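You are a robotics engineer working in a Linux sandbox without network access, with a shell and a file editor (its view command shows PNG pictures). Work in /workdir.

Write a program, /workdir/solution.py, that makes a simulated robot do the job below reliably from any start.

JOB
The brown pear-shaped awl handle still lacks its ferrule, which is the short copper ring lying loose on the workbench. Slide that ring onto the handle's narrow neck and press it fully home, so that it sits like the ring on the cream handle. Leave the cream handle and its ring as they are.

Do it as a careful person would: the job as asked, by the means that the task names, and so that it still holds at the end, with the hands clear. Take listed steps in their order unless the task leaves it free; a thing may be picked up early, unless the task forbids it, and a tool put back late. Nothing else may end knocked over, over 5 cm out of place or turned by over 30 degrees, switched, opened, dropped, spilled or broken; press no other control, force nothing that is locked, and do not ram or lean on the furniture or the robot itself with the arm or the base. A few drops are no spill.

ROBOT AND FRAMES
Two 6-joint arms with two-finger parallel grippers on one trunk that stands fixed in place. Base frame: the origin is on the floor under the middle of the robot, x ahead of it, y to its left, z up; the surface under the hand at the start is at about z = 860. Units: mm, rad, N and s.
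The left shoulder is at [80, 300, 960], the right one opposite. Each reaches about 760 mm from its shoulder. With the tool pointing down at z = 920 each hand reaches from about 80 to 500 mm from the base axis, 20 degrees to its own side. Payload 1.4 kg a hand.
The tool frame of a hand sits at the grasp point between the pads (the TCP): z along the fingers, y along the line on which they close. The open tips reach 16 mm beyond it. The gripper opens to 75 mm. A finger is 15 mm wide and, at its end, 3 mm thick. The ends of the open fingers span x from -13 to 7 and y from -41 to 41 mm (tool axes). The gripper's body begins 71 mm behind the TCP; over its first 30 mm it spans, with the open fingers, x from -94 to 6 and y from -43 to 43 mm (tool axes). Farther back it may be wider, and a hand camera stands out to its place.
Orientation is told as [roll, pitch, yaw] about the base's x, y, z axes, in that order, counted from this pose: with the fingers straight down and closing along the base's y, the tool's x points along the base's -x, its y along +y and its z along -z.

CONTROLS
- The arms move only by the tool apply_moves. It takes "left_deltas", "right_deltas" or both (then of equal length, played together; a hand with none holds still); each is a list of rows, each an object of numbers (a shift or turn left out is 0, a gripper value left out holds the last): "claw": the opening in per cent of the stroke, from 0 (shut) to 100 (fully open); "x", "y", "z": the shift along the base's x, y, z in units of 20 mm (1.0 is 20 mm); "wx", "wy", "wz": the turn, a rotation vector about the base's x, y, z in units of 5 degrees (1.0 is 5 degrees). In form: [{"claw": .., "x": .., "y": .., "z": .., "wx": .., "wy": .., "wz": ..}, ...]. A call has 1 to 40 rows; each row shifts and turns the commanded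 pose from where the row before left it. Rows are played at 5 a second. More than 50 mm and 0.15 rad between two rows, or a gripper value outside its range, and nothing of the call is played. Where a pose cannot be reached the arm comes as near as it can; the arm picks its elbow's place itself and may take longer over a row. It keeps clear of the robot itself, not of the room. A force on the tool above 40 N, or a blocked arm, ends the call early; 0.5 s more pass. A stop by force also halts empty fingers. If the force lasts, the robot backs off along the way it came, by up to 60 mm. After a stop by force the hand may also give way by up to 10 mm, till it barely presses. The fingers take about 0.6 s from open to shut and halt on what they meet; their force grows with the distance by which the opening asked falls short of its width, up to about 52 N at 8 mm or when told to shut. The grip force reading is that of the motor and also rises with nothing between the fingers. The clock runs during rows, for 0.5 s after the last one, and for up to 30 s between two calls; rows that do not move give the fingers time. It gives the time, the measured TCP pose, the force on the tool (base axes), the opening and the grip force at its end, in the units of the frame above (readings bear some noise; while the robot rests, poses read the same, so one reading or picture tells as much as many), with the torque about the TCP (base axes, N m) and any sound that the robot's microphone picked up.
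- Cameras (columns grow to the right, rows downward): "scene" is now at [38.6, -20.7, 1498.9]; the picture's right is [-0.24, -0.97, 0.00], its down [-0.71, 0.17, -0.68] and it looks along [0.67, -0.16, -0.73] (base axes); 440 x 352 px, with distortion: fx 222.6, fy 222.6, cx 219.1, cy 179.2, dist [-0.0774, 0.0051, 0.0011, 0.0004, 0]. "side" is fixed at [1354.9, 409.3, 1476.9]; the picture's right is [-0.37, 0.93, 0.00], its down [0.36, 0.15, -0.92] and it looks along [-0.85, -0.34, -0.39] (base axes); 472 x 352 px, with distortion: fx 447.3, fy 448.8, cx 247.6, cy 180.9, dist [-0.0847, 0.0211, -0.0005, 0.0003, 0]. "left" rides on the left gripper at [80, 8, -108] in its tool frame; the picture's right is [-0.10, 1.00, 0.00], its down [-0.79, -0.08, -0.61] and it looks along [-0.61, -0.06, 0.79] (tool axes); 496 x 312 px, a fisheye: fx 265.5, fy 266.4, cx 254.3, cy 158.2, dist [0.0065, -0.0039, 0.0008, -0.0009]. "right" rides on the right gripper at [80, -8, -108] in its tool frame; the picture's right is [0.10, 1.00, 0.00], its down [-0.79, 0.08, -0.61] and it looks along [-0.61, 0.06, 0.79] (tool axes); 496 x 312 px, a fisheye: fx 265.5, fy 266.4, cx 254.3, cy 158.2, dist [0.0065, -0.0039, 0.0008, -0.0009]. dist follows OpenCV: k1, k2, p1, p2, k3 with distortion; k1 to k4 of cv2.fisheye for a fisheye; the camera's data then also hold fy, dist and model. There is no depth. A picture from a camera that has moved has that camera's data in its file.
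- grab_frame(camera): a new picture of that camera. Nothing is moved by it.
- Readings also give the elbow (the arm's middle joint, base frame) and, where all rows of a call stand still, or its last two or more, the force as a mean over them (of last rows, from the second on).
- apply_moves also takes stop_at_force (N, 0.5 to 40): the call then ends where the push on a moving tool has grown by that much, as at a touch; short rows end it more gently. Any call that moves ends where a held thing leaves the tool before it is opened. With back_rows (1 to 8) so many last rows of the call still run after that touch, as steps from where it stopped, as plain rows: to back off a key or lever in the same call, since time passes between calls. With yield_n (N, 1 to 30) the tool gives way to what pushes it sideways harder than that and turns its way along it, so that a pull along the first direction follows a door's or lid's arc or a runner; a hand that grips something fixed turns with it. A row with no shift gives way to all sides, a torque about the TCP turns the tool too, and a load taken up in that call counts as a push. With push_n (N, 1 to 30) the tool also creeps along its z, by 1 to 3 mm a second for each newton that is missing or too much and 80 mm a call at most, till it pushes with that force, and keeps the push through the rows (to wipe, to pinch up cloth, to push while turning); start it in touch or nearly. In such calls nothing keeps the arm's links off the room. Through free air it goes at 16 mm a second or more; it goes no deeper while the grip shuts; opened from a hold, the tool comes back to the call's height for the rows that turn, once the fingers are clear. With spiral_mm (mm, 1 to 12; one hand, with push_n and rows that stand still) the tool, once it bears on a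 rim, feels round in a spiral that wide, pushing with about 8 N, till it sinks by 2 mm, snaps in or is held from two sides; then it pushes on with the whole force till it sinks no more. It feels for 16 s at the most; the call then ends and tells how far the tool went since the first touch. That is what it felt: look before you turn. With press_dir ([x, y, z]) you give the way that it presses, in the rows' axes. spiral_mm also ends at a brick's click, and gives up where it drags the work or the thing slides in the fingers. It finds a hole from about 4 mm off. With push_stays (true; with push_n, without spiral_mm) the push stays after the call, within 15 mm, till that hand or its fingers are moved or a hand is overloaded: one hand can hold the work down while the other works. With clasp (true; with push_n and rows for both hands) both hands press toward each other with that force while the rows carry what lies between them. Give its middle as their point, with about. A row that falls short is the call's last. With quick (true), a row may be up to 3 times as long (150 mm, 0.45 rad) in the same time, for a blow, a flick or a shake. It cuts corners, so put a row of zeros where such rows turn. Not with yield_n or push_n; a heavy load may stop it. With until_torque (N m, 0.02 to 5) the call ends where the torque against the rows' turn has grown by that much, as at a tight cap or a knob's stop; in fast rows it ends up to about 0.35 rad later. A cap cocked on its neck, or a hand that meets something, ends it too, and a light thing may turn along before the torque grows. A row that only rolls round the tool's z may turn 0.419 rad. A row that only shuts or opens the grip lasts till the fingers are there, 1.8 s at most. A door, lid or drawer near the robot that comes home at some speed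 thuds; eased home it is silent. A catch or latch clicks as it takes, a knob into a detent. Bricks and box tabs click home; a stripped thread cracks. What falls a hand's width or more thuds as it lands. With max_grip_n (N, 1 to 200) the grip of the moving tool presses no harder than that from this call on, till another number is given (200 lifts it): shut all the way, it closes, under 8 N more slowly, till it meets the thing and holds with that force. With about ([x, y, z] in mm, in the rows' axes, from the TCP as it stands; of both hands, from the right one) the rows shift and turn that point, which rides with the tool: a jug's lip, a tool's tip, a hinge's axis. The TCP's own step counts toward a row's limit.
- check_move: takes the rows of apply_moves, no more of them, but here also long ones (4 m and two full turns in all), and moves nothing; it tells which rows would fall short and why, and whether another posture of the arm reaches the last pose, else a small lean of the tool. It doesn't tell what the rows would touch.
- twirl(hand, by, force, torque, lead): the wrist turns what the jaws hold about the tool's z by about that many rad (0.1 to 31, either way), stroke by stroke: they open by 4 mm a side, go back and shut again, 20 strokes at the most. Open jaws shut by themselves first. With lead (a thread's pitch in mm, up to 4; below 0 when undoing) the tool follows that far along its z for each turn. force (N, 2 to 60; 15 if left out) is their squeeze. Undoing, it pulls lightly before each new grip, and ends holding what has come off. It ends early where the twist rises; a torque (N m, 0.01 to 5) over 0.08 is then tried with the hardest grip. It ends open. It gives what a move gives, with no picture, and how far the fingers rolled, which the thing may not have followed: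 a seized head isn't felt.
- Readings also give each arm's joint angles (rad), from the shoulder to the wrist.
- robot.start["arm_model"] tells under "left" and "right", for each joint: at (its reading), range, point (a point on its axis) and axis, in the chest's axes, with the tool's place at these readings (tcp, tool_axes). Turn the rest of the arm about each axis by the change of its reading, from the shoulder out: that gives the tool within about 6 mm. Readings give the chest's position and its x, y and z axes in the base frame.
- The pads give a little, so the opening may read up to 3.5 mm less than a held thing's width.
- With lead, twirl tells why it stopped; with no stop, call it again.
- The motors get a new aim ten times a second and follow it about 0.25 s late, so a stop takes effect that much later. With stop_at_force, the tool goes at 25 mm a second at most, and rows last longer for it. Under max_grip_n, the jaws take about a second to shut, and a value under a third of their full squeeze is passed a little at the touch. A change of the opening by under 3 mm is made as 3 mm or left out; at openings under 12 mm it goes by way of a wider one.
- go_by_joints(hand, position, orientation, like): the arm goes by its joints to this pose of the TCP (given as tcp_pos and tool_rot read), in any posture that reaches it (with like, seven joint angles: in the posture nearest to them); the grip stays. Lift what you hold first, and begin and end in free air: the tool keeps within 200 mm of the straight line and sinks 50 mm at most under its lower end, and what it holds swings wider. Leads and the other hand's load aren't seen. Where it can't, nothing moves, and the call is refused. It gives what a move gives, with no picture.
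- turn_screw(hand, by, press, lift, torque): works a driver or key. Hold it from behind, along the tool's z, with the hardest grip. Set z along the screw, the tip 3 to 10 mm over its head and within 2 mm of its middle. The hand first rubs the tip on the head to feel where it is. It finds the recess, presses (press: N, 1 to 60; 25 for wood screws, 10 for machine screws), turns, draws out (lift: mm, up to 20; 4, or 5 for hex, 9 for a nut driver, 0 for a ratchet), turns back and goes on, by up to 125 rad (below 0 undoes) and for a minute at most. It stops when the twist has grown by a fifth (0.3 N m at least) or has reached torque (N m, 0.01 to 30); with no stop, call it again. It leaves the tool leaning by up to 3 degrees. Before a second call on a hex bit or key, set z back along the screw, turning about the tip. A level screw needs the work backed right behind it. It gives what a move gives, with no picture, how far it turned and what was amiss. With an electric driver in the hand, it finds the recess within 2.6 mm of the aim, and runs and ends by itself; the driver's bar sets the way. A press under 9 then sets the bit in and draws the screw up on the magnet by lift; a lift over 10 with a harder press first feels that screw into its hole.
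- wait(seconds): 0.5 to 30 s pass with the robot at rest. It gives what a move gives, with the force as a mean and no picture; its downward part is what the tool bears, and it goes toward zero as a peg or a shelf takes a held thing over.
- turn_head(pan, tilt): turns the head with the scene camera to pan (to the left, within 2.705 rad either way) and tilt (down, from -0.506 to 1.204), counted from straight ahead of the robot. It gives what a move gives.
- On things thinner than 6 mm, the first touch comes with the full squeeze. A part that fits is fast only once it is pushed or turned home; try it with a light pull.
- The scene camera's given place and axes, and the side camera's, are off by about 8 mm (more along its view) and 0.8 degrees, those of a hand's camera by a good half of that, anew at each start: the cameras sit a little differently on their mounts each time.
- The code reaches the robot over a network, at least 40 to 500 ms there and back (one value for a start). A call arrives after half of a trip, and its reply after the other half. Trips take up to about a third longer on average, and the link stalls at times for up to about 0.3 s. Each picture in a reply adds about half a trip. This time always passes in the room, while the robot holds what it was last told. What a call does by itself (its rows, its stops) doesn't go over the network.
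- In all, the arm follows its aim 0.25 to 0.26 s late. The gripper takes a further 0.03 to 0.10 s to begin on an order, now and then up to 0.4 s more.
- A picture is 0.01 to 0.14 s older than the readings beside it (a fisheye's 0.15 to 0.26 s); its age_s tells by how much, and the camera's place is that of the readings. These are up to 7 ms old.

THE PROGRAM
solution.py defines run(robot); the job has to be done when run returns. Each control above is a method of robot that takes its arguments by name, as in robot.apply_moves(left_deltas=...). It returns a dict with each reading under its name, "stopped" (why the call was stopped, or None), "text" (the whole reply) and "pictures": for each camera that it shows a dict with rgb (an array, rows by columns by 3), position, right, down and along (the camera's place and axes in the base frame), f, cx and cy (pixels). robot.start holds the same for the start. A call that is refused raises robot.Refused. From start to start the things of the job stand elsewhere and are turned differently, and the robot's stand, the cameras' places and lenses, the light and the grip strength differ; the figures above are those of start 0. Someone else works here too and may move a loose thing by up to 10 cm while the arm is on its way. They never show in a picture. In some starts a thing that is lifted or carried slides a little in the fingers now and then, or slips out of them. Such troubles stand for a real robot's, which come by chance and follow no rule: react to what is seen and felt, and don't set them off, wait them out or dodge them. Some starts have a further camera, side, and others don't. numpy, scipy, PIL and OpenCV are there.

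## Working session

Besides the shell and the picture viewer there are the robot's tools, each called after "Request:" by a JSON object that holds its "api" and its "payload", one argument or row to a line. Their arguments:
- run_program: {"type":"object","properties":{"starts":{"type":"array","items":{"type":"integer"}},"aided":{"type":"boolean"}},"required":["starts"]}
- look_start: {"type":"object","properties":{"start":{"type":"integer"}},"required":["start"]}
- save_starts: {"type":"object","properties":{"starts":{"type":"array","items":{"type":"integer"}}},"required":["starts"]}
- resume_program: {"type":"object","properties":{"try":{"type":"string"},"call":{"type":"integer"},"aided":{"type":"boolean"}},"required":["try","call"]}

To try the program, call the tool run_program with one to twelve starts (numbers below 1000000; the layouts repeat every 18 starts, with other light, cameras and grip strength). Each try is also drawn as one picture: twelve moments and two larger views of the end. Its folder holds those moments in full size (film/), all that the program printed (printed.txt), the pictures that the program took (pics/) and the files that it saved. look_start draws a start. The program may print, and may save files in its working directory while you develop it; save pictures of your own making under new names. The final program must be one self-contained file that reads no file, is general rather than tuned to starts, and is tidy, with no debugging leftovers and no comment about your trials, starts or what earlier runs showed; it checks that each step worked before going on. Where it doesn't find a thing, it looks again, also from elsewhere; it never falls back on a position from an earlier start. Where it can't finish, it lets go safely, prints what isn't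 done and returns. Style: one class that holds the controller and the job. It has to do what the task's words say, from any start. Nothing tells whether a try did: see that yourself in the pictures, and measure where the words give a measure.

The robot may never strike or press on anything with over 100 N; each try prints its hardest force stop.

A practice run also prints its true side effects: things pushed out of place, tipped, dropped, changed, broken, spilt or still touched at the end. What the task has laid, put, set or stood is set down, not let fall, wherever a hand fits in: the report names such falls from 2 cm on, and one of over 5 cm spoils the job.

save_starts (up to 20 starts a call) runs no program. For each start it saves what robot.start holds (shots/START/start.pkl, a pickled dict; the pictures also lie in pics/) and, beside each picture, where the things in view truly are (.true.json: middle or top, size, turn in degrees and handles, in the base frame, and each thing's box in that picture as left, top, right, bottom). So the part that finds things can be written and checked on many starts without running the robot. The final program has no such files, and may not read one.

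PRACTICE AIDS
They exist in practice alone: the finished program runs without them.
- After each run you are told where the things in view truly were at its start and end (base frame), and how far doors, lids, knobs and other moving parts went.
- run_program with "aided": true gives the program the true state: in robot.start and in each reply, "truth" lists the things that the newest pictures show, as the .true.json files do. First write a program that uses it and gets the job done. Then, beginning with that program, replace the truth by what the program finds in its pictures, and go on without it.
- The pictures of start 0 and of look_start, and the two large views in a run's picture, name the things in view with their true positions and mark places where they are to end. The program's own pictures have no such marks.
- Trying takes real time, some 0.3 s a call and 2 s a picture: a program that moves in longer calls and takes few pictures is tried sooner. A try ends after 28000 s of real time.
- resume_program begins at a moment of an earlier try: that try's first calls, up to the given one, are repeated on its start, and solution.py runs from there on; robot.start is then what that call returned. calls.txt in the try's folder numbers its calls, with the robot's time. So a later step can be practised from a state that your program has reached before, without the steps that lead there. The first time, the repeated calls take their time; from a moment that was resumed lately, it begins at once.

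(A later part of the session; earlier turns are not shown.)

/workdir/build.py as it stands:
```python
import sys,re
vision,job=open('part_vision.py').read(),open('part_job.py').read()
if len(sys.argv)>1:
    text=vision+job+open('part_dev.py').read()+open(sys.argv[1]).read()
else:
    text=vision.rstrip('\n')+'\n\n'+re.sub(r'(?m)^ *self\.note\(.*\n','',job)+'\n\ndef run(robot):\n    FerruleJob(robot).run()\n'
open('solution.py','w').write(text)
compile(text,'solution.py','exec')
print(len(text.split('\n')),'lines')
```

```bash
cd /workdir && cat part_vision.py
```

```text
"""Slide the loose copper ring onto the neck of the walnut awl handle and press it home.

Lengths are in mm, forces in N. A part's pose is the middle of its foot and its axis. The arms
read their poses some degrees wrong, so each part is measured by the camera of the hand that goes
for it, again and again on the way.
"""
import cv2
import numpy as np
from scipy.interpolate import CubicSpline
from scipy.ndimage import gaussian_filter1d
from scipy.spatial.transform import Rotation as Rot

UP = np.array([0.0, 0.0, 1.0])
BENCH_Z = 860.0

# The parts: the handle's radius over its height, its neck with the pilot hole, and the ring.
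PROFILE = CubicSpline(
    [0, 2, 5, 9, 14, 19, 25, 31, 37, 43, 49, 55, 60, 63.5, 66],
    [11.5, 14.4, 16.6, 18.1, 19.15, 19.3, 18.8, 17.35, 15.2, 12.5, 10.55, 9.8, 10.5, 10.7, 10.35],
    bc_type="natural")
WAIST_Z, SHOULDER_Z, TOP_Z = 56.0, 66.0, 80.0
NECK_R, PILOT_R = 6.25, 1.5
RING_R, BORE_R, RING_H = 7.95, 6.3, 14.0

# The edges of a finger that its hand's camera sees, in tool axes from the pad: ends, points on each.
FINGER_EDGES = [((6.45, 20.7, -44.6), (6.45, 7.9, -13.6), 30), ((6.45, 7.35, -11.6), (6.45, 3.15, 12.4), 24),
                ((-47.9, 2.1, -33.6), (-23.1, 0.5, -5.6), 19), ((-22, 0.45, -4.4), (-8.2, 0, 10.4), 11),
                ((4.6, 0.4, 17.1), (4.6, 1.4, 17.1), 3)]


# ---------------------------------------------------------------- geometry and cameras

def unit(v):
    return v / (np.linalg.norm(v, axis=-1, keepdims=True) + 1e-12)


def turn(vector):
    return Rot.from_rotvec(vector).as_matrix()


def turn_between(start, end):
    return Rot.from_matrix(end @ start.T).as_rotvec()


def moved(camera, rotation, shift):
    """A camera's place and axes after a turn and a shift."""
    axes = {key: rotation @ camera[key] for key in ("right", "down", "along")}
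    return dict(axes, position=rotation @ camera["position"] + shift)


def project(pic, points):
    """Pixels of points in a hand camera's fisheye picture."""
    d = points - pic["position"]
    x, y, k = d @ pic["right"], d @ pic["down"], pic["dist"]
    r = np.hypot(x, y) + 1e-9
    t = np.arctan2(r, d @ pic["along"])
    s = t * t
    gain = t * (1 + s * (k[0] + s * (k[1] + s * (k[2] + s * k[3])))) / r
    return np.stack([pic["cx"] + pic["f"] * x * gain, pic["cy"] + pic["fy"] * y * gain], -1)


def rays(pic, pixels):
    lens = np.array([[pic["f"], 0, pic["cx"]], [0, pic["fy"], pic["cy"]], [0, 0, 1]])
    flat = cv2.fisheye.undistortPoints(pixels.reshape(-1, 1, 2).astype(float), lens, pic["dist"])
    flat = flat.reshape(pixels.shape)
    return unit(flat[..., :1] * pic["right"] + flat[..., 1:] * pic["down"] + pic["along"])


def sample(image, pixels):
    """The image's values at any array of pixels."""
    count = pixels.size // 2
    grid = np.resize(pixels.astype(np.float32), (count // 1000 + 1, 1000, 2))
    values = cv2.remap(image, grid, None, cv2.INTER_LINEAR, borderMode=cv2.BORDER_REPLICATE)
    return values.reshape(-1, *image.shape[2:])[:count].reshape(pixels.shape[:-1] + image.shape[2:])


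def hidden(pic, points):
    """Whether points are masked or outside the picture."""
    return sample(pic["mask"], project(pic, points)) > 0.5


def cover(pic, points):
    """Mask what the hull of the points hides."""
    hull = cv2.convexHull(np.round(project(pic, points)).astype(np.int32))
    cv2.fillConvexPoly(pic["mask"], hull, 1.0)
    cv2.polylines(pic["mask"], [hull], True, 1.0, 4)


def hue(rgb):
    """Yellowness of a warm colour: high on walnut, low on the red bench."""
    return np.clip((rgb[..., 1] - rgb[..., 2]) / (np.abs(rgb[..., 0] - rgb[..., 2]) + 10), 0, 0.7)


def cone(pic, point, degrees, step, scales):
    """Places around the line of sight to a point."""
    sight = point - pic["position"]
    side = unit(np.cross(sight, UP))
    above = unit(np.cross(side, sight))
    half = np.linalg.norm(sight) * np.radians(degrees)
    a, b = (g.reshape(-1, 1) for g in np.meshgrid(*[np.arange(-half, half, step)] * 2))
    return np.vstack([pic["position"] + (sight + a * side + b * above) * s for s in scales])


def level(pic, height, step):
    """Places at a height that the picture shows within an arm's length and a half."""
    rows, columns = pic["mask"].shape
    pixels = np.stack(np.meshgrid(np.arange(6, columns - 6, step), np.arange(6, rows - 6, step)), -1)
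    sight = rays(pic, pixels.reshape(-1, 2))
    distance = (height - pic["position"][2]) / np.minimum(sight[:, 2], -1e-3)
    return (pic["position"] + sight * distance[:, None])[(distance > 0) & (distance < 750)]


def peaks(places, scores, count, gap):
    """The best places with their scores, no two within the gap."""
    found, scores = [], scores.copy()
    while len(found) < count and len(scores) and np.isfinite(scores.max()):
        best = scores.argmax()
        found.append((places[best], scores[best]))
        scores[np.linalg.norm(places - places[best], axis=1) < gap] = -np.inf
    return found


def axes_seen(pic, point, axis):
    """The point's distance from the camera along and across an axis, and two ways across it."""
    sight = point - pic["position"]
    across = sight - (sight @ axis) * axis
    return sight @ axis, np.linalg.norm(across), unit(across), np.cross(axis, unit(across))


# ---------------------------------------------------------------- fitting outlines to edges

def slopes(pic, points, normals, moves):
    """Pixel shifts of outline points along their normals for each of some unit moves."""
    pixels = project(pic, points)
    return np.stack([np.sum((project(pic, points + 0.1 * m) - pixels) * normals, 1) * 10 for m in moves], 1)


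def strips(pic, pixels, normals, width):
    """Colours across an outline, in half pixels."""
    across = pixels[:, None] + np.arange(-width - 4, width + 4.01, 0.5)[:, None] * normals[:, None]
    along = (normals[:, ::-1] * [1, -1])[:, None]
    return sum(sample(pic["image"], across + k * along) for k in (-1, 0, 1)) / 3


def derivative(values, blur):
    return gaussian_filter1d(values, 2 * blur, 1, order=1) * 5 * blur


def on_strips(strength, offsets):
    """Each strip's strength at an offset in pixels from its middle."""
    last = strength.shape[1] - 1
    at = np.clip(last / 2 + 2 * offsets, 0, last - 1e-3)
    index, strip = at.astype(int), np.arange(len(strength))
    return strength[strip, index] * (1 + index - at) + strength[strip, index + 1] * (at - index)


def best_move(strength, slope, width, weight, drift):
    """The move that lays an outline on the strongest edges, held back by a weighted prior."""
    random = np.random.default_rng(0)
    shape = np.linalg.cholesky(np.linalg.inv(slope.T @ slope / len(slope) + np.diag((weight * width / 2) ** 2)))
    best = np.zeros(len(weight))
    for k in range(7):
        moves = best + 0.45 * width / 2 ** k * random.normal(size=(1500 if k < 2 else 400, len(best))) @ shape.T
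        moves[0] = best
        value = on_strips(strength, moves @ slope.T).sum(1) - 0.15 * np.sum(((drift + moves) * weight) ** 2, 1)
        best = moves[value.argmax()]
    return best


def edge_offsets(edge):
    """Where each strip's nearest strong edge lies, in pixels from its middle, and a weight for it."""
    offsets = (np.arange(edge.shape[1]) - edge.shape[1] // 2) / 2
    peak = np.zeros(edge.shape, bool)
    peak[:, 1:-1] = (edge[:, 1:-1] >= edge[:, :-2]) & (edge[:, 1:-1] >= edge[:, 2:])
    index = np.clip((peak * edge * np.exp(-offsets ** 2 / 4.5)).argmax(1), 1, edge.shape[1] - 2)
    before, top, after = (edge[np.arange(len(edge)), index + k] for k in (-1, 0, 1))
    fraction = np.clip((after - before) / np.maximum(2 * top - before - after, 1e-6), -2, 2) / 4
    return offsets[index] + fraction, top / (top + 0.2)


def nearest_move(edge, slope, weight, drift):
    """The move that lays an outline on the nearest edges, held back by a weighted prior."""
    offsets, trust = edge_offsets(edge)
    move = np.zeros(len(weight))
    for _ in range(5):
        pull = slope.T * 4 * trust ** 2 / (1 + ((offsets - slope @ move) / 0.35) ** 2)
        move = np.linalg.solve(pull @ slope + np.diag(weight ** 2), pull @ offsets - weight ** 2 * drift)
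    return move


# ---------------------------------------------------------------- the fingers

def finger_outline(opening):
    """Points on the fingers' silhouette and the way along it at each, in tool axes."""
    lines = [(np.linspace(start, end, count) + [0, opening / 2, 0]) * [1, side, 1]
             for start, end, count in FINGER_EDGES for side in (1, -1)]
    return np.vstack(lines), unit(np.vstack([np.gradient(line, axis=0) for line in lines]))


def fit_mount(pics, openings):
    """The camera's true place and axes on the gripper, from pictures of the fingers at some
    openings. The pictures' cameras are told in tool axes."""
    camera, drift = moved(pics[0], np.eye(3), 0), np.zeros(6)
    weight = np.repeat([0.25, 2.2], 3)
    for width, blur in [(16, 2.0), (5, 1.0)] + 4 * [(2, 0.8)]:
        edge, slope = [], []
        for pic, opening in zip(pics, openings):
            pic, (points, tangents) = {**pic, **camera}, finger_outline(opening)
            pixels = project(pic, points)
            normals = unit(project(pic, points + 0.1 * tangents) - pixels)[:, ::-1] * [1, -1]
            change = derivative(strips(pic, pixels, normals, width), blur) / 100
            edge.append(np.sqrt(change.mean(-1) ** 2 + 3 * (change[..., 0] - change[..., 2]) ** 2))
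            swings = [np.radians(np.cross(hinge, points - pic["position"])) for hinge in np.eye(3)]
            slope.append(-slopes(pic, points, normals, [*np.eye(3), *swings]))
        edge, slope = np.vstack(edge), np.vstack(slope)
        if width > 2:
            move = np.r_[best_move(edge / (edge + 0.3), slope[:, :3], width, np.zeros(3), 0), 0, 0, 0]
        else:
            move = nearest_move(edge, slope, weight, drift)
        swing = turn(np.radians(move[3:]))
        camera, drift = moved(camera, swing, move[:3] + camera["position"] - swing @ camera["position"]), drift + move
    return camera


# ---------------------------------------------------------------- the handle

def handle_score(pic, feet, axis):
    """How well a handle standing at each of the feet explains the picture's hues."""
    hues = hue(cv2.GaussianBlur(pic["image"], (0, 0), 1))

    def at(points):
        return sample(hues, project(pic, points))

    sight = unit(feet + 40 * axis - pic["position"])
    side = unit(np.cross(sight, axis))
    below = np.cross(sight, side)
    heights = np.linspace(8, 63, 9)[:, None]
    middles, radii = feet[:, None] + heights * axis, PROFILE(heights)
    inside = at(middles)
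    steps = [np.minimum(at(middles + s * (radii - 3.5)), inside) - at(middles + s * (radii + 4.5))
             for s in (side[:, None], -side[:, None])]
    for angle in (-0.7, 0, 0.7):
        way, belly = np.cos(angle) * below + np.sin(angle) * side, feet + 17 * axis
        steps.append((at(belly + 14 * way) - at(belly + 24 * way))[:, None])
    steps = np.clip(np.hstack(steps), -0.05, 0.12)
    return steps.mean(1) - 0.35 * steps.std(1) - 0.4 * inside.std(1)


def brownness(pic, foot, axis):
    """How red and dark a handle is beside the grey gripper: above zero for walnut, below for maple."""
    third = pic["mask"].shape[1] // 3
    grey = np.median(pic["image"][4:-4, third:-third][pic["mask"][4:-4, third:-third] > 0.5], 0)
    body = np.median(sample(pic["image"], project(pic, foot + np.linspace(14, 46, 7)[:, None] * axis)), 0)
    return np.log((body + 5) / (grey + 5)) @ [1, -1.2, 0]


def mottle(pic, foot, axis):
    """How much the hue varies within a handle's outline: little on the handle, much on clutter."""
    side, z = axes_seen(pic, foot, axis)[3], np.linspace(10, 62, 14)[:, None, None]
    points = (foot + z * axis + np.linspace(-0.7, 0.7, 5)[:, None] * PROFILE(z) * side).reshape(-1, 3)
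    hues = hue(sample(cv2.GaussianBlur(pic["image"], (0, 0), 0.8), project(pic, points[~hidden(pic, points)])))
    return np.ptp(np.percentile(hues, [20, 80])) if len(hues) else 1.0


def wears_ring(pic, foot, axis):
    """Whether a handle's neck is clad in copper, which is redder and darker than the wood."""
    away, side = axes_seen(pic, foot, axis)[2:]
    neck = [foot + z * axis + y * side - 7 * away for z in (70, 72, 74, 76) for y in (-3.5, 0, 3.5)]
    body = [foot + z * axis - 10 * away for z in range(25, 56, 5)]
    neck, body = (np.median(sample(pic["image"], project(pic, np.array(part))), 0) for part in (neck, body))
    return np.log((neck + 5) / (body + 5)) @ [1, -2, 0] > 0.65


def handle_outline(pic, foot, axis, neck):
    """Evenly spread points of the handle's silhouette, and their outward normals in the picture."""
    along, across, away, side = axes_seen(pic, foot, axis)
    body = np.r_[np.arange(0, 12, 0.15), np.arange(12, SHOULDER_Z, 0.5)]
    stub = np.arange(SHOULDER_Z + 0.5, TOP_Z, 0.5)
    z, radius, flare = np.r_[body, stub], np.r_[PROFILE(body), 0 * stub + neck], np.r_[PROFILE(body, 1), 0 * stub]
    cosine = (flare * (along + z) - radius) / across
    z, radius, flare, cosine = (v[np.abs(cosine) < 1, None] for v in (z, radius, flare, cosine))
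    points, normals = [], []
    for sign in (1, -1):
        out = cosine * away + sign * np.sqrt(1 - cosine ** 2) * side
        points.append(foot + z * axis + radius * out)
        normals.append(unit(out - flare * axis))
    angle = (np.arange(48)[:, None] + 0.5) * np.pi / 24
    out = np.cos(angle) * away + np.sin(angle) * side
    for z, radius in ((0, PROFILE(0)), (SHOULDER_Z, PROFILE(SHOULDER_Z)), (TOP_Z, neck)):
        points.append(foot + z * axis + radius * out)
        normal = unit(np.cross(np.cross(axis, out), points[-1] - pic["position"]))
        normals.append(normal * np.sign(np.sum(normal * out, 1, keepdims=True)))
    points, normals = np.vstack(points), np.vstack(normals)

    beside = points + 0.3 * normals
    lines = beside[:, None] + np.arange(-24, 25)[:, None] * unit(beside - pic["position"])[:, None] - foot
    z = lines @ axis
    solid = np.where(z > SHOULDER_Z, neck, PROFILE(np.clip(z, 0, SHOULDER_Z))) * (z > 0) * (z < TOP_Z)
    free = (np.sum(lines ** 2, -1) - z ** 2 >= solid ** 2).all(1) & ~hidden(pic, points)
    pixels, keep = project(pic, points), []
    for k in range(len(points)):
        if free[k]:
            keep.append(k)
            free &= np.sum((pixels - pixels[k]) ** 2, 1) > 2.5 ** 2
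    points, normals, pixels = points[keep], normals[keep], pixels[keep]
    tangents = project(pic, points + 0.1 * np.cross(normals, unit(points - pic["position"]))) - pixels
    flat = unit(tangents)[:, ::-1] * [1, -1]
    return points, flat * np.sign(np.sum(flat * (project(pic, points + 0.1 * normals) - pixels), 1, keepdims=True))


def outline_score(pic, feet, axis, neck):
    """How much more edge there is on the outline than just within it, for a handle at each of the feet."""
    middle = feet.mean(0)
    points, normals = handle_outline(pic, middle, axis, neck)
    if len(points) < 20:
        return np.full(len(feet), -np.inf)
    logs = np.log(cv2.GaussianBlur(pic["image"], (0, 0), 1) + 10)
    down, right = np.gradient(np.dstack([5 * logs.mean(-1), 12 * np.diff(logs)]), axis=(0, 1))
    tensor = np.stack([right * right, 2 * right * down, down * down], -1).sum(2).astype(np.float32)
    pixels, (x, y) = project(pic, points + (feet - middle)[:, None]), normals.T
    on, within = (np.sqrt(np.abs(np.sum(sample(tensor, at) * np.stack([x * x, x * y, y * y], 1), -1)))
                  for at in (pixels, pixels - 4 * normals))
    return np.mean(on / (on + 0.3) - within / (within + 0.3), 1)


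def fit_handle(pic, foot, up, neck, doubt, rough=True):
    """Lay the handle's outline on the picture's edges, first by search, a wide one for a rough
    guess, and then by least squares. Its lean along the view shows poorly, so that is held to up
    within doubt (degrees). Gives foot, axis and quality."""
    expected, axis = foot + 40 * up, up
    weight = np.array([0.1, 0.1, 0.1, 0.25, 1 / doubt])
    for width, blur in ([(8, 1.5), (4, 1.0)] if rough else [(2.5, 0.8)]) + 4 * [(2, 0.8)]:
        points, normals = handle_outline(pic, foot, axis, neck)
        if len(points) < 20:
            return foot, axis, 0.0
        colours = strips(pic, project(pic, points), normals, width)
        change = derivative(colours, blur) / (gaussian_filter1d(colours, 4 * blur + 4, 1) + 10)
        edge = np.sqrt(change.mean(-1) ** 2 + 6 * np.sum(np.diff(change) ** 2, -1))
        strength = edge / (edge + 0.3)
        middle = foot + 40 * axis
        hinges = np.array(axes_seen(pic, middle, axis)[2:])
        slope = slopes(pic, points, normals, [*np.eye(3), *(np.radians(np.cross(h, points - middle)) for h in hinges)])
        drift = np.r_[middle - expected, hinges @ np.degrees(np.cross(up, axis))]
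        if width > 2:
            fall = rough * np.maximum(-derivative(hue(colours), blur), 0)
            move = best_move(strength + 0.7 * fall / (fall + 0.1), slope, width, weight, drift)
        else:
            move = nearest_move(edge, slope, weight, drift)
        axis = turn(np.radians(move[3:] @ hinges)) @ axis
        foot = middle + move[:3] - 40 * axis
    on, inside, outside = (on_strips(strength, slope @ move + d).mean() for d in (0, -2.5, 2.5))
    return foot, axis, on - (inside + outside) / 2


# ---------------------------------------------------------------- the ring

def ring_score(pic, tops, axis):
    """How much brighter the rim is than the bore, for a ring with its top at each place; less
    where the wall below is not a darker red."""
    logs = np.log(cv2.GaussianBlur(pic["image"], (0, 0), 0.6) + 10)
    light = logs @ np.float32([0.6, 0.3, 0.1])
    angle = np.arange(12) * np.pi / 6
    around = np.stack([np.cos(angle), np.sin(angle), 0 * angle], 1) @ turn(np.cross(axis, UP))
    bore = sample(light, project(pic, tops[:, None] + np.vstack([3.6 * around[::2], np.zeros(3)])))
    rim = sample(light, project(pic, tops[:, None] + 7.6 * around))
    near = unit(np.cross(axis, np.cross(axis, tops - pic["position"])))
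    wall = sample(logs, project(pic, tops + RING_R * near - 8 * axis))
    doubts = np.maximum(0.7 - wall[:, 0] + wall[:, 1], 0) + np.maximum(0.2 - rim.mean(1) + wall @ [0.6, 0.3, 0.1], 0)
    return np.sort(rim)[:, :8].mean(1) - np.sort(bore)[:, 2:].mean(1) - doubts


def ring_layers(sight, eye, axis, recess):
    """Shares of background, bore, rim and shaded wall in each ray from an eye (told from the
    ring's foot), and each ray's distance from the ring's axis. With a recess, the neck's end
    with its pilot hole lies that deep in the bore."""
    def within(distance, radius):
        return np.clip(0.5 - (distance - radius) / (1.5 * np.hypot(*np.gradient(distance)) + 1e-6), 0, 1)

    height = eye @ axis
    away = unit(height * axis - eye)
    x, y, z = sight @ away, sight @ np.cross(axis, away), sight @ axis
    flat = np.hypot(x, y)
    side, ahead, fall = -(eye @ away) * y / flat, -(eye @ away) * x / flat, np.minimum(z / flat, -1e-3)

    def beyond(z):
        return np.clip((z - height) / fall - ahead, -60, 60)

    at_top = np.hypot(side, beyond(RING_H))
    nearest = np.hypot(side, np.clip(0, beyond(RING_H), beyond(0)))
    top, bore = within(at_top, RING_R), within(at_top, BORE_R)
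    rim, wall = top - bore, np.maximum(within(nearest, RING_R) - top, 0)
    across = np.clip(side / RING_R, -1, 1)
    rise = np.clip((height + fall * (ahead - RING_R * np.sqrt(1 - across ** 2))) / RING_H, 0, 1) ** 2
    layers = [1 - top - wall, bore, bore * across, bore * across ** 2, rim, rim * across, rim * beyond(RING_H) / RING_R]
    for knot in np.linspace(-1, 1, 7):
        band = wall * np.maximum(0, 1 - 3 * np.abs(across - knot))
        layers += [band * rise, band * (1 - rise)]
    if recess is not None:
        at_end = np.hypot(side, beyond(RING_H - recess))
        layers += [np.minimum(within(at_end, BORE_R), bore), within(at_end, PILOT_R)]
    return np.stack(layers, -1).astype(np.float32), nearest


def fit_ring(pic, foot, axis, recess=None, doubt=(50.0, 4.0), rounds=9):
    """Match a drawn and blurred ring to the picture, its distance and lean held within doubt
    (mm, degrees). Gives foot, axis, quality and recess."""
    middle = foot + RING_H / 2 * axis
    distance = np.linalg.norm(middle - pic["position"])
    scale, centre = pic["f"] / distance, project(pic, middle)
    half = int(10.6 * scale + 4)
    size, corner = 2 * half + 1, np.round(centre) - half
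    pixels = corner + np.stack(np.meshgrid(*[np.arange(size)] * 2), -1).reshape(-1, 2)
    colours = sample(pic["image"], pixels)
    sight = rays(pic, corner + np.stack(np.meshgrid(*[np.arange(2 * size) / 2 - 0.25] * 2), -1)).astype(np.float32)
    a, b = ((pixels - centre) / half).T
    smooth = np.stack([1 + 0 * a, a, b, a * a, a * b, b * b], 1)
    hinges = np.array(axes_seen(pic, middle, axis)[2:])
    view = unit(middle - pic["position"])
    ways = np.array([hinges[1], np.cross(view, hinges[1]), view])

    def pose(x):
        tilted = turn(np.radians(x[3:5] @ hinges)) @ axis
        return middle + x[:3] @ ways - RING_H / 2 * tilted, tilted

    def drawn(x):
        place, tilted = pose(x)
        layers, nearest = ring_layers(sight, pic["position"] - place, tilted, None if recess is None else x[6])
        layers = cv2.GaussianBlur(layers, (0, 0), 2 * max(x[5], 0.2))
        layers = layers.reshape(size, 2, size, 2, -1).mean((1, 3)).reshape(size * size, -1)
        return np.hstack([layers[:, :1] * smooth, layers[:, 1:]]), nearest[::2, ::2].ravel()

    def misfit(basis):
        basis, wanted = basis * weight[:, None], colours * weight[:, None]
        return basis @ np.linalg.solve(basis.T @ basis + 0.01 * np.eye(basis.shape[1]), basis.T @ wanted) - wanted

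    def residuals(x, noise):
        return np.r_[misfit(drawn(x)[0]).ravel() / noise, x[2] / doubt[0], x[3:5] / doubt[1], (x[5] - 0.9) / 0.5]

    x = np.array([0, 0, 0, 0, 0, 0.9] + ([] if recess is None else [recess]))
    probes = np.array([0.05, 0.05, 0.01 * distance, 0.5, 0.5, 0.025, 0.05])[:len(x)]
    limits = np.array([1, 1, 0.06 * distance, 4, 4, 0.3, 0.6])[:len(x)]
    weight = window = np.clip((RING_R + 1 - drawn(x)[1]) * scale + 3, 0, 1) * (1 - sample(pic["mask"], pixels))
    if np.sum(window > 0.5) < 40:
        return foot, axis, 0.0, recess
    for k in range(rounds):
        if k in (2, 4):
            error = np.linalg.norm(misfit(drawn(x)[0]), axis=1) / np.maximum(weight, 1e-3)
            weight = window / np.hypot(1, error / (2.5 * np.median(error[window > 0.5]) + 1e-3))
        noise = np.sqrt(3 * np.sum(misfit(drawn(x)[0]) ** 2) / np.sum(weight ** 2)) + 1e-3
        now = residuals(x, noise)
        slope = np.stack([(residuals(x + d, noise) - now) / d.sum() for d in np.diag(probes)], 1)
        step = -np.linalg.solve(slope.T @ slope + 1e-6 * np.eye(len(x)), slope.T @ now)
        x = x + step / max(1, np.max(np.abs(step) / limits))
    quality = 1 - np.sum(misfit(drawn(x)[0]) ** 2) / (np.sum(misfit(smooth) ** 2) + 1e-3)
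    return *pose(x), quality, None if recess is None else x[6]


def fit_rim(pic, rim, up):
    """The middle of the rim of the ring on the neck, near a guess, and how deep the neck's end
    lies below it. None if the picture does not show it."""
    fits = [fit_ring(pic, rim + (rise - RING_H) * up, up, 1.0, (2.0, 2.0), 7) for rise in (-2.4, -0.8, 0.8, 2.4)]
    foot, axis, quality, recess = max(fits, key=lambda fit: fit[2])
    return (foot + RING_H * axis, recess) if quality > 0.72 else None
```

```bash
cd /workdir && cat part_dev.py exp30.py
```

```text
import pickle, traceback
np.set_printoptions(suppress=True, precision=1, linewidth=220)


class Dev(FerruleJob):
    REPEAT = 0
    SPY = False

    def __init__(self, robot):
        super().__init__(robot)
        self.out, self.D, self.T, self.tag, self.n = open("log.txt", "w"), [], {}, "", 0
        self.stats = []
        self.upd(robot.start)
        grab, moves = robot.grab_frame, robot.apply_moves

        class Proxy:
            start, Refused = robot.start, robot.Refused

            def grab_frame(_, **k):
                r = grab(**k); self.n += 1; self.upd(r); return r

            def apply_moves(_, **k):
                r = moves(**k); self.n += 1
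                odd = [l for l in r["text"].split("\n") if "sound" in l or "heard" in l]
                if r["stopped"]: self.stats.append("STOP(%s@%d)" % (self.tag, self.n))
                if r["stopped"] or odd: self.log("STOP", r["stopped"], odd, {k: v for k, v in r.items() if "heard" in k or "sound" in k})
                return r
        self.robot = Proxy()
        for name in ("locate_handle", "fetch_ring", "fetch_handle", "put_ring_on", "press_home", "return_handle", "take_ring", "take_handle", "carry_handle", "search", "lay_ring_down"):
            self.wrap(name)

    def wrap(self, name):
        f = getattr(self, name)

        def g(*a, **k):
            self.log("==", name); old, self.tag = self.tag, name
            r = f(*a, **k)
            self.tag = old; self.log("== end", name, r, "t", self.reading["t"])
            return r
        setattr(self, name, g)

    def upd(self, r):
        for t in r.get("truth", []):
            if t["name"] == "walnut awl handle": self.T.update(handle=np.array(t["centre"]), htilt=t["tilt"])
            if t["name"] == "copper ferrule" and t["centre"][0] < 790: self.T.update(ring=np.array(t["centre"]), rtilt=t["tilt"])

    def log(self, *a):
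        print(self.n, *[round(float(x), 2) if isinstance(x, (float, np.floating)) else x for x in a], file=self.out, flush=True)

    def note(self, what, *a):
        T = self.T if len(self.T) == 4 else None
        if what == "righted": self.stats.append("%d/%d:%d" % (a[1], a[2], a[0][2]))
        if what == "trouble" and a[0]: self.stats.append(a[0])
        if what in ("ring", "handle"):
            if self.D: self.D[-1].setdefault("fits", []).append((what, *a[:3]))
            a = (a[0], np.degrees(a[1][:2]), *a[2:])
            if T: a = (*a, "true", T[what], T[what[0] + "tilt"])
        if what in ("ring?", "handle?") and T: a = (*a, "off", a[0] - T[what[:-1]] + [0, 0, 7 if what == "ring?" else 40])
        if what == "held": a = (a[0], np.degrees(np.arctan2(-a[1][0], -a[1][2])), a[2])
        if what in ("at", "dragged", "eased", "pushed", "righted", "deeper", "over", "recess") and T: a = (*a, "true", self.bearings(self.fitter, T["handle"]) @ (T["ring"] - T["handle"] - [0, 0, 47]), T["handle"], T["htilt"], T["rtilt"])
        if what == "carried": a = (*a, self.opening(self.helper), self.pose(self.helper)[0], *((T["handle"], T["htilt"]) if T else ()))
        if what == "gripped": self.stats.append("G")
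        if what == "recess": self.stats.append("r%.1f" % a[0])
        if what == "landed": self.stats.append("L?" if a[0] is None else "L%.1f,%.1f" % tuple(a[0]))
        if what == "landed" and T: a = (*a, T["htilt"], T["rtilt"])
        if what in ("ring?", "handle?") and a[-3 if T else -1] < -1.5: return
        self.log(what, *a)

    def look(self, hand):
        pic = super().look(hand)
        keep = {k: v for k, v in pic.items() if k not in ("image", "mask")}
        self.D.append(dict(tag=self.tag + str(self.n), cam=hand, pic=keep, mask=pic["mask"] > .5, T=dict(self.T), pose=self.pose(hand), width=self.opening(hand), n=self.n, held=self.held))
        return pic

    def move(self, hand, position, rotation=None, *a, **k):
        p0 = self.pose(hand)[0]
        ok = super().move(hand, position, rotation, *a, **k)
        B = self.bearings(hand, p0)
        self.log("   mv", hand, B @ (position - p0), "err", B @ (self.pose(hand)[0] - position), "" if rotation is None else np.degrees(B @ turn_between(rotation, self.pose(hand)[1])), "r %d z %d w %.1f" % (self.radius(hand, position), position[2], self.opening(hand)))
        return ok

    def guarded(self, job):
        try:
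            job(self)
        except Exception:
            self.log(traceback.format_exc()); print(traceback.format_exc()[-400:])
        print(*self.stats)
        pickle.dump(self.D, open("data.pkl", "wb"))


def run(robot):
    s = Dev(robot); s.guarded(Dev.run)
```

```bash
cd /workdir && sed -i 's/@ \[1, -2, 0\] > 0.65/@ [1, -2, 0] > 0.85/' part_vision.py && python3 build.py exp30.py
```

```text
1365 lines
```

Request:
{"api": "run_program", "payload": {
  "starts": [205,223,241,259],
  "aided": true
}}

```text
start 205: the program ran to its end; ended at 100 s after 64 calls; force stops 0; side effects: none; picture: runs/037_start205/film.png
truly, at the start (base frame, mm): walnut awl handle middle [470.0, 42.0, 900.0], turned 167.0 degrees; caliper slider middle [606.0, -291.0, 864.0], slid to -0.0 (shut 0.0, open 120.0); sliding caliper middle [614.0, -230.0, 863.0], turned 90.0 degrees; copper ferrule middle [430.0, -50.0, 867.0], turned -90.0 degrees; half-inch copper pipe middle [665.0, -245.0, 868.0], turned -89.0 degrees; speed dial middle [582.0, 544.0, 967.0], turned to 0.0 degrees (shut 0.0, open 270.0); spindle gouge middle [761.0, 287.0, 877.0], turned -1.0 degrees; pencil middle [650.0, -80.0, 864.0], turned -5.0 degrees; steel awl shaft middle [719.0, -220.0, 862.0], turned 0.0 degrees; maple blank middle [650.0, 70.0, 880.0], turned 2.0 degrees; lathe switch middle [587.0, 592.0, 965.0], turned to -16.0 degrees (shut -16.0, open 16.0); parting tool middle [761.0, 219.0, 877.0], turned 1.0 degrees; roughing gouge middle [761.0, 355.0, 877.0], turned 2.0 degrees; steel awl shaft middle [770.0, -220.0, 862.0], turned -175.0 degrees; cherry blank middle [655.0, -5.0, 880.0], turned -3.0 degrees; round-nose scraper middle [761.0, 151.0, 877.0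], turned -2.0 degrees
truly, at the end (base frame, mm): walnut awl handle middle [466.0, 39.0, 900.0], turned 165.0 degrees; caliper slider middle [606.0, -291.0, 864.0], slid to -0.0 (shut 0.0, open 120.0); sliding caliper middle [614.0, -230.0, 863.0], turned 90.0 degrees; copper ferrule middle [466.0, 39.0, 933.0], turned -82.0 degrees; half-inch copper pipe middle [665.0, -245.0, 868.0], turned -89.0 degrees; speed dial middle [582.0, 544.0, 967.0], turned to 0.0 degrees (shut 0.0, open 270.0); spindle gouge middle [761.0, 287.0, 877.0], turned -1.0 degrees; maple blank middle [650.0, 70.0, 880.0], turned 2.0 degrees; steel awl shaft middle [719.0, -220.0, 862.0], turned 0.0 degrees; pencil middle [650.0, -80.0, 864.0], turned -5.0 degrees; parting tool middle [761.0, 219.0, 877.0], turned 1.0 degrees; roughing gouge middle [761.0, 355.0, 877.0], turned 2.0 degrees; steel awl shaft middle [770.0, -220.0, 862.0], turned -175.0 degrees; cherry blank middle [655.0, -5.0, 880.0], turned -3.0 degrees; round-nose scraper middle [761.0, 151.0, 877.0], turned -2.0 degrees; paint brush middle [800.0, -375.0, 868.0], turned 0.0 degrees
truly, parts that move: caliper slider slides from 0 (shut) to 120 (open) mm: -0 at the start, -0 to -0 on the way, -0 at the end; speed dial turns from 0 (shut) to 270 (open) degrees: 0 at the start, 0 to 0 on the way, 0 at the end; lathe switch turns from -16 (shut) to 16 (open) degrees: -16 at the start, -16 to -16 on the way, -16 at the end
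The ring is pressed home.
8/4:-10 r1.8 L1.4,-0.1 STOP(press_home@59) r0.2

start 223: the program ran to its end; ended at 98 s after 66 calls; force stops 0; side effects: none; picture: runs/037_start223/film.png
truly, at the start (base frame, mm): walnut awl handle middle [470.0, 42.0, 900.0], turned 167.0 degrees; caliper slider middle [606.0, -291.0, 864.0], slid to -0.0 (shut 0.0, open 120.0); sliding caliper middle [614.0, -230.0, 863.0], turned 90.0 degrees; copper ferrule middle [430.0, -50.0, 867.0], turned -90.0 degrees; half-inch copper pipe middle [665.0, -245.0, 868.0], turned -89.0 degrees; speed dial middle [582.0, 544.0, 967.0], turned to 0.0 degrees (shut 0.0, open 270.0); spindle gouge middle [761.0, 287.0, 877.0], turned -1.0 degrees; pencil middle [650.0, -80.0, 864.0], turned -5.0 degrees; steel awl shaft middle [719.0, -220.0, 862.0], turned 0.0 degrees; maple blank middle [650.0, 70.0, 880.0], turned 2.0 degrees; lathe switch middle [587.0, 592.0, 965.0], turned to -16.0 degrees (shut -16.0, open 16.0); parting tool middle [761.0, 219.0, 877.0], turned 1.0 degrees; roughing gouge middle [761.0, 355.0, 877.0], turned 2.0 degrees; steel awl shaft middle [770.0, -220.0, 862.0], turned -175.0 degrees; cherry blank middle [655.0, -5.0, 880.0], turned -3.0 degrees; round-nose scraper middle [761.0, 151.0, 877.0], turned -2.0 degrees
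truly, at the end (base frame, mm): walnut awl handle middle [466.0, 37.0, 900.0], turned 163.0 degrees; caliper slider middle [606.0, -291.0, 864.0], slid to -0.0 (shut 0.0, open 120.0); sliding caliper middle [614.0, -230.0, 863.0], turned 90.0 degrees; copper ferrule middle [466.0, 37.0, 933.0], turned -84.0 degrees; half-inch copper pipe middle [665.0, -245.0, 868.0], turned -89.0 degrees; speed dial middle [582.0, 544.0, 967.0], turned to 0.0 degrees (shut 0.0, open 270.0); spindle gouge middle [761.0, 287.0, 877.0], turned -1.0 degrees; steel awl shaft middle [719.0, -220.0, 862.0], turned 0.0 degrees; maple blank middle [650.0, 70.0, 880.0], turned 2.0 degrees; pencil middle [650.0, -80.0, 864.0], turned -5.0 degrees; lathe switch middle [587.0, 592.0, 965.0], turned to -16.0 degrees (shut -16.0, open 16.0); parting tool middle [761.0, 219.0, 877.0], turned 1.0 degrees; roughing gouge middle [761.0, 355.0, 877.0], turned 2.0 degrees; steel awl shaft middle [770.0, -220.0, 862.0], turned -175.0 degrees; cherry blank middle [655.0, -5.0, 880.0], turned -3.0 degrees; round-nose scraper middle [761.0, 151.0, 877.0], turned -2.0 degrees
truly, parts that move: caliper slider slides from 0 (shut) to 120 (open) mm: -0 at the start, -0 to -0 on the way, -0 at the end; speed dial turns from 0 (shut) to 270 (open) degrees: 0 at the start, 0 to 0 on the way, 0 at the end; lathe switch turns from -16 (shut) to 16 (open) degrees: -16 at the start, -16 to -16 on the way, -16 at the end
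The ring is pressed home.
8/4:-11 r1.7 L1.5,0.0 STOP(press_home@61) r0.5

start 241: the program ran to its end; ended at 113 s after 69 calls; force stops 0; side effects: none; picture: runs/037_start241/film.png
truly, at the start (base frame, mm): walnut awl handle middle [470.0, 42.0, 900.0], turned 167.0 degrees; caliper slider middle [606.0, -291.0, 864.0], slid to -0.0 (shut 0.0, open 120.0); sliding caliper middle [614.0, -230.0, 863.0], turned 90.0 degrees; copper ferrule middle [430.0, -50.0, 867.0], turned -90.0 degrees; half-inch copper pipe middle [665.0, -245.0, 868.0], turned -89.0 degrees; speed dial middle [582.0, 544.0, 967.0], turned to 0.0 degrees (shut 0.0, open 270.0); spindle gouge middle [761.0, 287.0, 877.0], turned -1.0 degrees; pencil middle [650.0, -80.0, 864.0], turned -5.0 degrees; steel awl shaft middle [719.0, -220.0, 862.0], turned 0.0 degrees; maple blank middle [650.0, 70.0, 880.0], turned 2.0 degrees; lathe switch middle [587.0, 592.0, 965.0], turned to -16.0 degrees (shut -16.0, open 16.0); parting tool middle [761.0, 219.0, 877.0], turned 1.0 degrees; roughing gouge middle [761.0, 355.0, 877.0], turned 2.0 degrees; steel awl shaft middle [770.0, -220.0, 862.0], turned -175.0 degrees; cherry blank middle [655.0, -5.0, 880.0], turned -3.0 degrees; round-nose scraper middle [761.0, 151.0, 877.0], turned -2.0 degrees
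truly, at the end (base frame, mm): walnut awl handle middle [469.0, 40.0, 900.0], turned 166.0 degrees; caliper slider middle [606.0, -291.0, 864.0], slid to -0.0 (shut 0.0, open 120.0); sliding caliper middle [614.0, -230.0, 863.0], turned 90.0 degrees; copper ferrule middle [469.0, 40.0, 933.0], turned -84.0 degrees; half-inch copper pipe middle [665.0, -245.0, 868.0], turned -89.0 degrees; speed dial middle [582.0, 544.0, 967.0], turned to 0.0 degrees (shut 0.0, open 270.0); spindle gouge middle [761.0, 287.0, 877.0], turned -1.0 degrees; maple blank middle [650.0, 70.0, 880.0], turned 2.0 degrees; steel awl shaft middle [719.0, -220.0, 862.0], turned 0.0 degrees; pencil middle [650.0, -80.0, 864.0], turned -5.0 degrees; lathe switch middle [587.0, 592.0, 965.0], turned to -16.0 degrees (shut -16.0, open 16.0); parting tool middle [761.0, 219.0, 877.0], turned 1.0 degrees; roughing gouge middle [761.0, 355.0, 877.0], turned 2.0 degrees; steel awl shaft middle [770.0, -220.0, 862.0], turned -175.0 degrees; cherry blank middle [655.0, -5.0, 880.0], turned -3.0 degrees; round-nose scraper middle [761.0, 151.0, 877.0], turned -2.0 degrees
truly, parts that move: caliper slider slides from 0 (shut) to 120 (open) mm: -0 at the start, -0 to -0 on the way, -0 at the end; speed dial turns from 0 (shut) to 270 (open) degrees: 0 at the start, 0 to 0 on the way, 0 at the end; lathe switch turns from -16 (shut) to 16 (open) degrees: -16 at the start, -16 to -16 on the way, -16 at the end
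The ring is pressed home.
8/4:-10 r1.2 L1.0,-0.2 STOP(press_home@64) r0.3

start 259: the program ran to its end; ended at 97 s after 69 calls; force stops 0; side effects: none; picture: runs/037_start259/film.png
truly, at the start (base frame, mm): walnut awl handle middle [470.0, 42.0, 900.0], turned 167.0 degrees; caliper slider middle [606.0, -291.0, 864.0], slid to -0.0 (shut 0.0, open 120.0); sliding caliper middle [614.0, -230.0, 863.0], turned 90.0 degrees; copper ferrule middle [430.0, -50.0, 867.0], turned -90.0 degrees; half-inch copper pipe middle [665.0, -245.0, 868.0], turned -89.0 degrees; speed dial middle [582.0, 544.0, 967.0], turned to 0.0 degrees (shut 0.0, open 270.0); spindle gouge middle [761.0, 287.0, 877.0], turned -1.0 degrees; pencil middle [650.0, -80.0, 864.0], turned -5.0 degrees; steel awl shaft middle [719.0, -220.0, 862.0], turned 0.0 degrees; maple blank middle [650.0, 70.0, 880.0], turned 2.0 degrees; lathe switch middle [587.0, 592.0, 965.0], turned to -16.0 degrees (shut -16.0, open 16.0); parting tool middle [761.0, 219.0, 877.0], turned 1.0 degrees; roughing gouge middle [761.0, 355.0, 877.0], turned 2.0 degrees; steel awl shaft middle [770.0, -220.0, 862.0], turned -175.0 degrees; cherry blank middle [655.0, -5.0, 880.0], turned -3.0 degrees; round-nose scraper middle [761.0, 151.0, 877.0], turned -2.0 degrees
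truly, at the end (base frame, mm): walnut awl handle middle [469.0, 41.0, 900.0], turned 163.0 degrees; caliper slider middle [606.0, -291.0, 864.0], slid to -0.0 (shut 0.0, open 120.0); sliding caliper middle [614.0, -230.0, 863.0], turned 90.0 degrees; copper ferrule middle [469.0, 41.0, 933.0], turned -84.0 degrees; half-inch copper pipe middle [665.0, -245.0, 868.0], turned -89.0 degrees; speed dial middle [582.0, 544.0, 967.0], turned to 0.0 degrees (shut 0.0, open 270.0); spindle gouge middle [761.0, 287.0, 877.0], turned -1.0 degrees; maple blank middle [650.0, 70.0, 880.0], turned 2.0 degrees; steel awl shaft middle [719.0, -220.0, 862.0], turned 0.0 degrees; pencil middle [650.0, -80.0, 864.0], turned -5.0 degrees; lathe switch middle [587.0, 592.0, 965.0], turned to -16.0 degrees (shut -16.0, open 16.0); parting tool middle [761.0, 219.0, 877.0], turned 1.0 degrees; roughing gouge middle [761.0, 355.0, 877.0], turned 2.0 degrees; steel awl shaft middle [770.0, -220.0, 862.0], turned -175.0 degrees; round-nose scraper middle [761.0, 151.0, 877.0], turned -2.0 degrees; cherry blank middle [655.0, -5.0, 880.0], turned -3.0 degrees
truly, parts that move: caliper slider slides from 0 (shut) to 120 (open) mm: -0 at the start, -0 to -0 on the way, -0 at the end; speed dial turns from 0 (shut) to 270 (open) degrees: 0 at the start, 0 to 0 on the way, 0 at the end; lathe switch turns from -16 (shut) to 16 (open) degrees: -16 at the start, -16 to -16 on the way, -16 at the end
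The ring is pressed home.
8/4:-10 r1.2 L1.2,-0.2 r0.5
```

```bash
cd /workdir && for s in 205 259; do echo == $s; sed -n '/== press_home/,/== end press_home/p' runs/037_start$s/log.txt | cut -c1-260; done
```

```text
== 205
47 == press_home
48    mv right [ 6.6 -1.7 11.6] err [-0.   0.1  1.4] [ 0.  -0.2 -0.1] r 512 z 997 w 32.3
50    mv right [ 14.5   0.5 -21.9] err [0.6 1.3 0.9] [ 0.  -0.3  0.3] r 527 z 977 w 11.2
51 handle [465.   35.4 857.4] [1.8 0.3] 0.22 true [466.  39. 900.] 0
51 rim (array([468. ,  36.4, 939.7]), np.float64(1.8138177702216975))
51 recess 1.81 true [  0.8  -0.6 -13. ] [466.  39. 900.] 0 0
52    mv right [ -1.4  -0.1 -12.3] err [-0.3  0.3 -3. ] [-0.  -0.2  0. ] r 526 z 965 w 11.2
53 handle [464.3  34.9 859. ] [1.5 0.4] 0.23 true [466.  39. 900.] 0
53 rim (array([468.6,  37.3, 939.9]), np.float64(1.7635343266943482))
53 over [-1.2 -0.1  5.9] true [  0.8  -0.6 -13. ] [466.  39. 900.] 0 0
54    mv right [ 1.1  0.2 -7.4] err [1.7 0.3 1.8]  r 527 z 955 w 11.4
55 press 3 [-0.7  0.  -1.1]
56 landed [ 1.4 -0.1] 1 1
57 press 8 [-1.6 -0.4 -2.2]
58 press 13 [-3.   0.4 -4.6]
59 STOP stopped in row 7 (right hand): the arm was blocked (hand on something outside); the commanded pose is now the measured one ['heard: snap'] {'heard': 'snap'}
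60    mv right [-3.7 -0.2 12.8] err [-1.8 -0.5  0.4] [-0.1  0.4 -0.2] r 529 z 968 w 11.2
61    mv right [0.3 0.1 7.3] err [-0.3  0.1  1.4] [-0.2 -0.3  0.3] r 527 z 976 w 11.2
62 handle [463.6  35.1 859.6] [1.8 0.4] 0.23 true [466.  39. 900.] 0
62 rim (array([466.7,  36.3, 938.8]), np.float64(0.20240163537517802))
62 recess 0.2 true [  0.   0. -14.] [466.  39. 900.] 0 0
62 == end press_home None t 93.0
== 259
47 == press_home
48    mv right [11.6 -0.2 15.6] err [0.1 0.  0.5] [ 0.  -0.1 -0.1] r 517 z 995 w 32.3
50    mv right [ 13.8   0.2 -20.6] err [-0.1  0.9  0.8] [-0.1 -0.3 -0.1] r 531 z 975 w 11.2
51 handle [467.8  37.8 856.4] [2.1 0.5] 0.32 true [469.  41. 900.] 0
51 rim (array([469.9,  37.9, 939.6]), np.float64(1.1892745662619801))
51 recess 1.19 true [  0.   0. -13.] [469.  41. 900.] 0 0
52    mv right [ -2.7   0.4 -10.4] err [-1.2  0.  -3.1] [-0.1  0.3 -0. ] r 529 z 965 w 11.2
53 handle [467.   37.8 857.8] [2.2 0.7] 0.27 true [469.  41. 900.] 0
53 rim (array([470.1,  38.8, 940.1]), np.float64(1.3812163960086559))
53 over [-1.8 -0.6  5.4] true [  0.   0. -13.] [469.  41. 900.] 0 0
54    mv right [ 1.7  0.6 -1.4] err [-1.  -0.5 -1.6] [-0.1  0.2 -0. ] r 529 z 960 w 11.2
55 handle [466.9  37.3 857.8] [2.1 0.8] 0.27 true [469.  41. 900.] 0
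55 rim (array([470.3,  38.9, 939.6]), np.float64(1.21707515281599))
55 over [-1.3 -0.6  2.8] true [  0.   0. -13.] [469.  41. 900.] 0 0
56    mv right [ 1.1  0.1 -4.4] err [ 0.7 -0.2  2.2]  r 529 z 955 w 11.2
57 press 3 [-0.4 -0.6 -1. ]
58 landed [ 1.2 -0.2] 0 0
59 press 8 [-0.9 -1.  -2.6]
60 press 13 [-2.1 -0.1 -4.2]
61 STOP None ['heard: snap'] {'heard': 'snap'}
61 press 26 [ -5.    0.2 -15.1]
62 press 13 [-2.4  0.1 -5.3]
63 press 5 [-0.2  0.4 -2.9]
64 press 0 [-0.4  0.6 -1.1]
65    mv right [ 0.9 -0.8 13.1] err [ 0.6 -0.7  0.8] [-0.  -0.3 -0.2] r 530 z 969 w 11.2
66    mv right [-1.   1.3  6.5] err [ 0.8  0.3 -0.2] [-0.1 -0.2 -0. ] r 530 z 976 w 11.2
67 handle [466.3  37.6 858.8] [2.4 0.9] 0.3 true [469.  41. 900.] 0
67 rim (array([469.6,  38.9, 938.5]), np.float64(0.4940209508338851))
67 recess 0.49 true [  0.   0. -14.] [469.  41. 900.] 0 0
67 == end press_home None t 90.7
```

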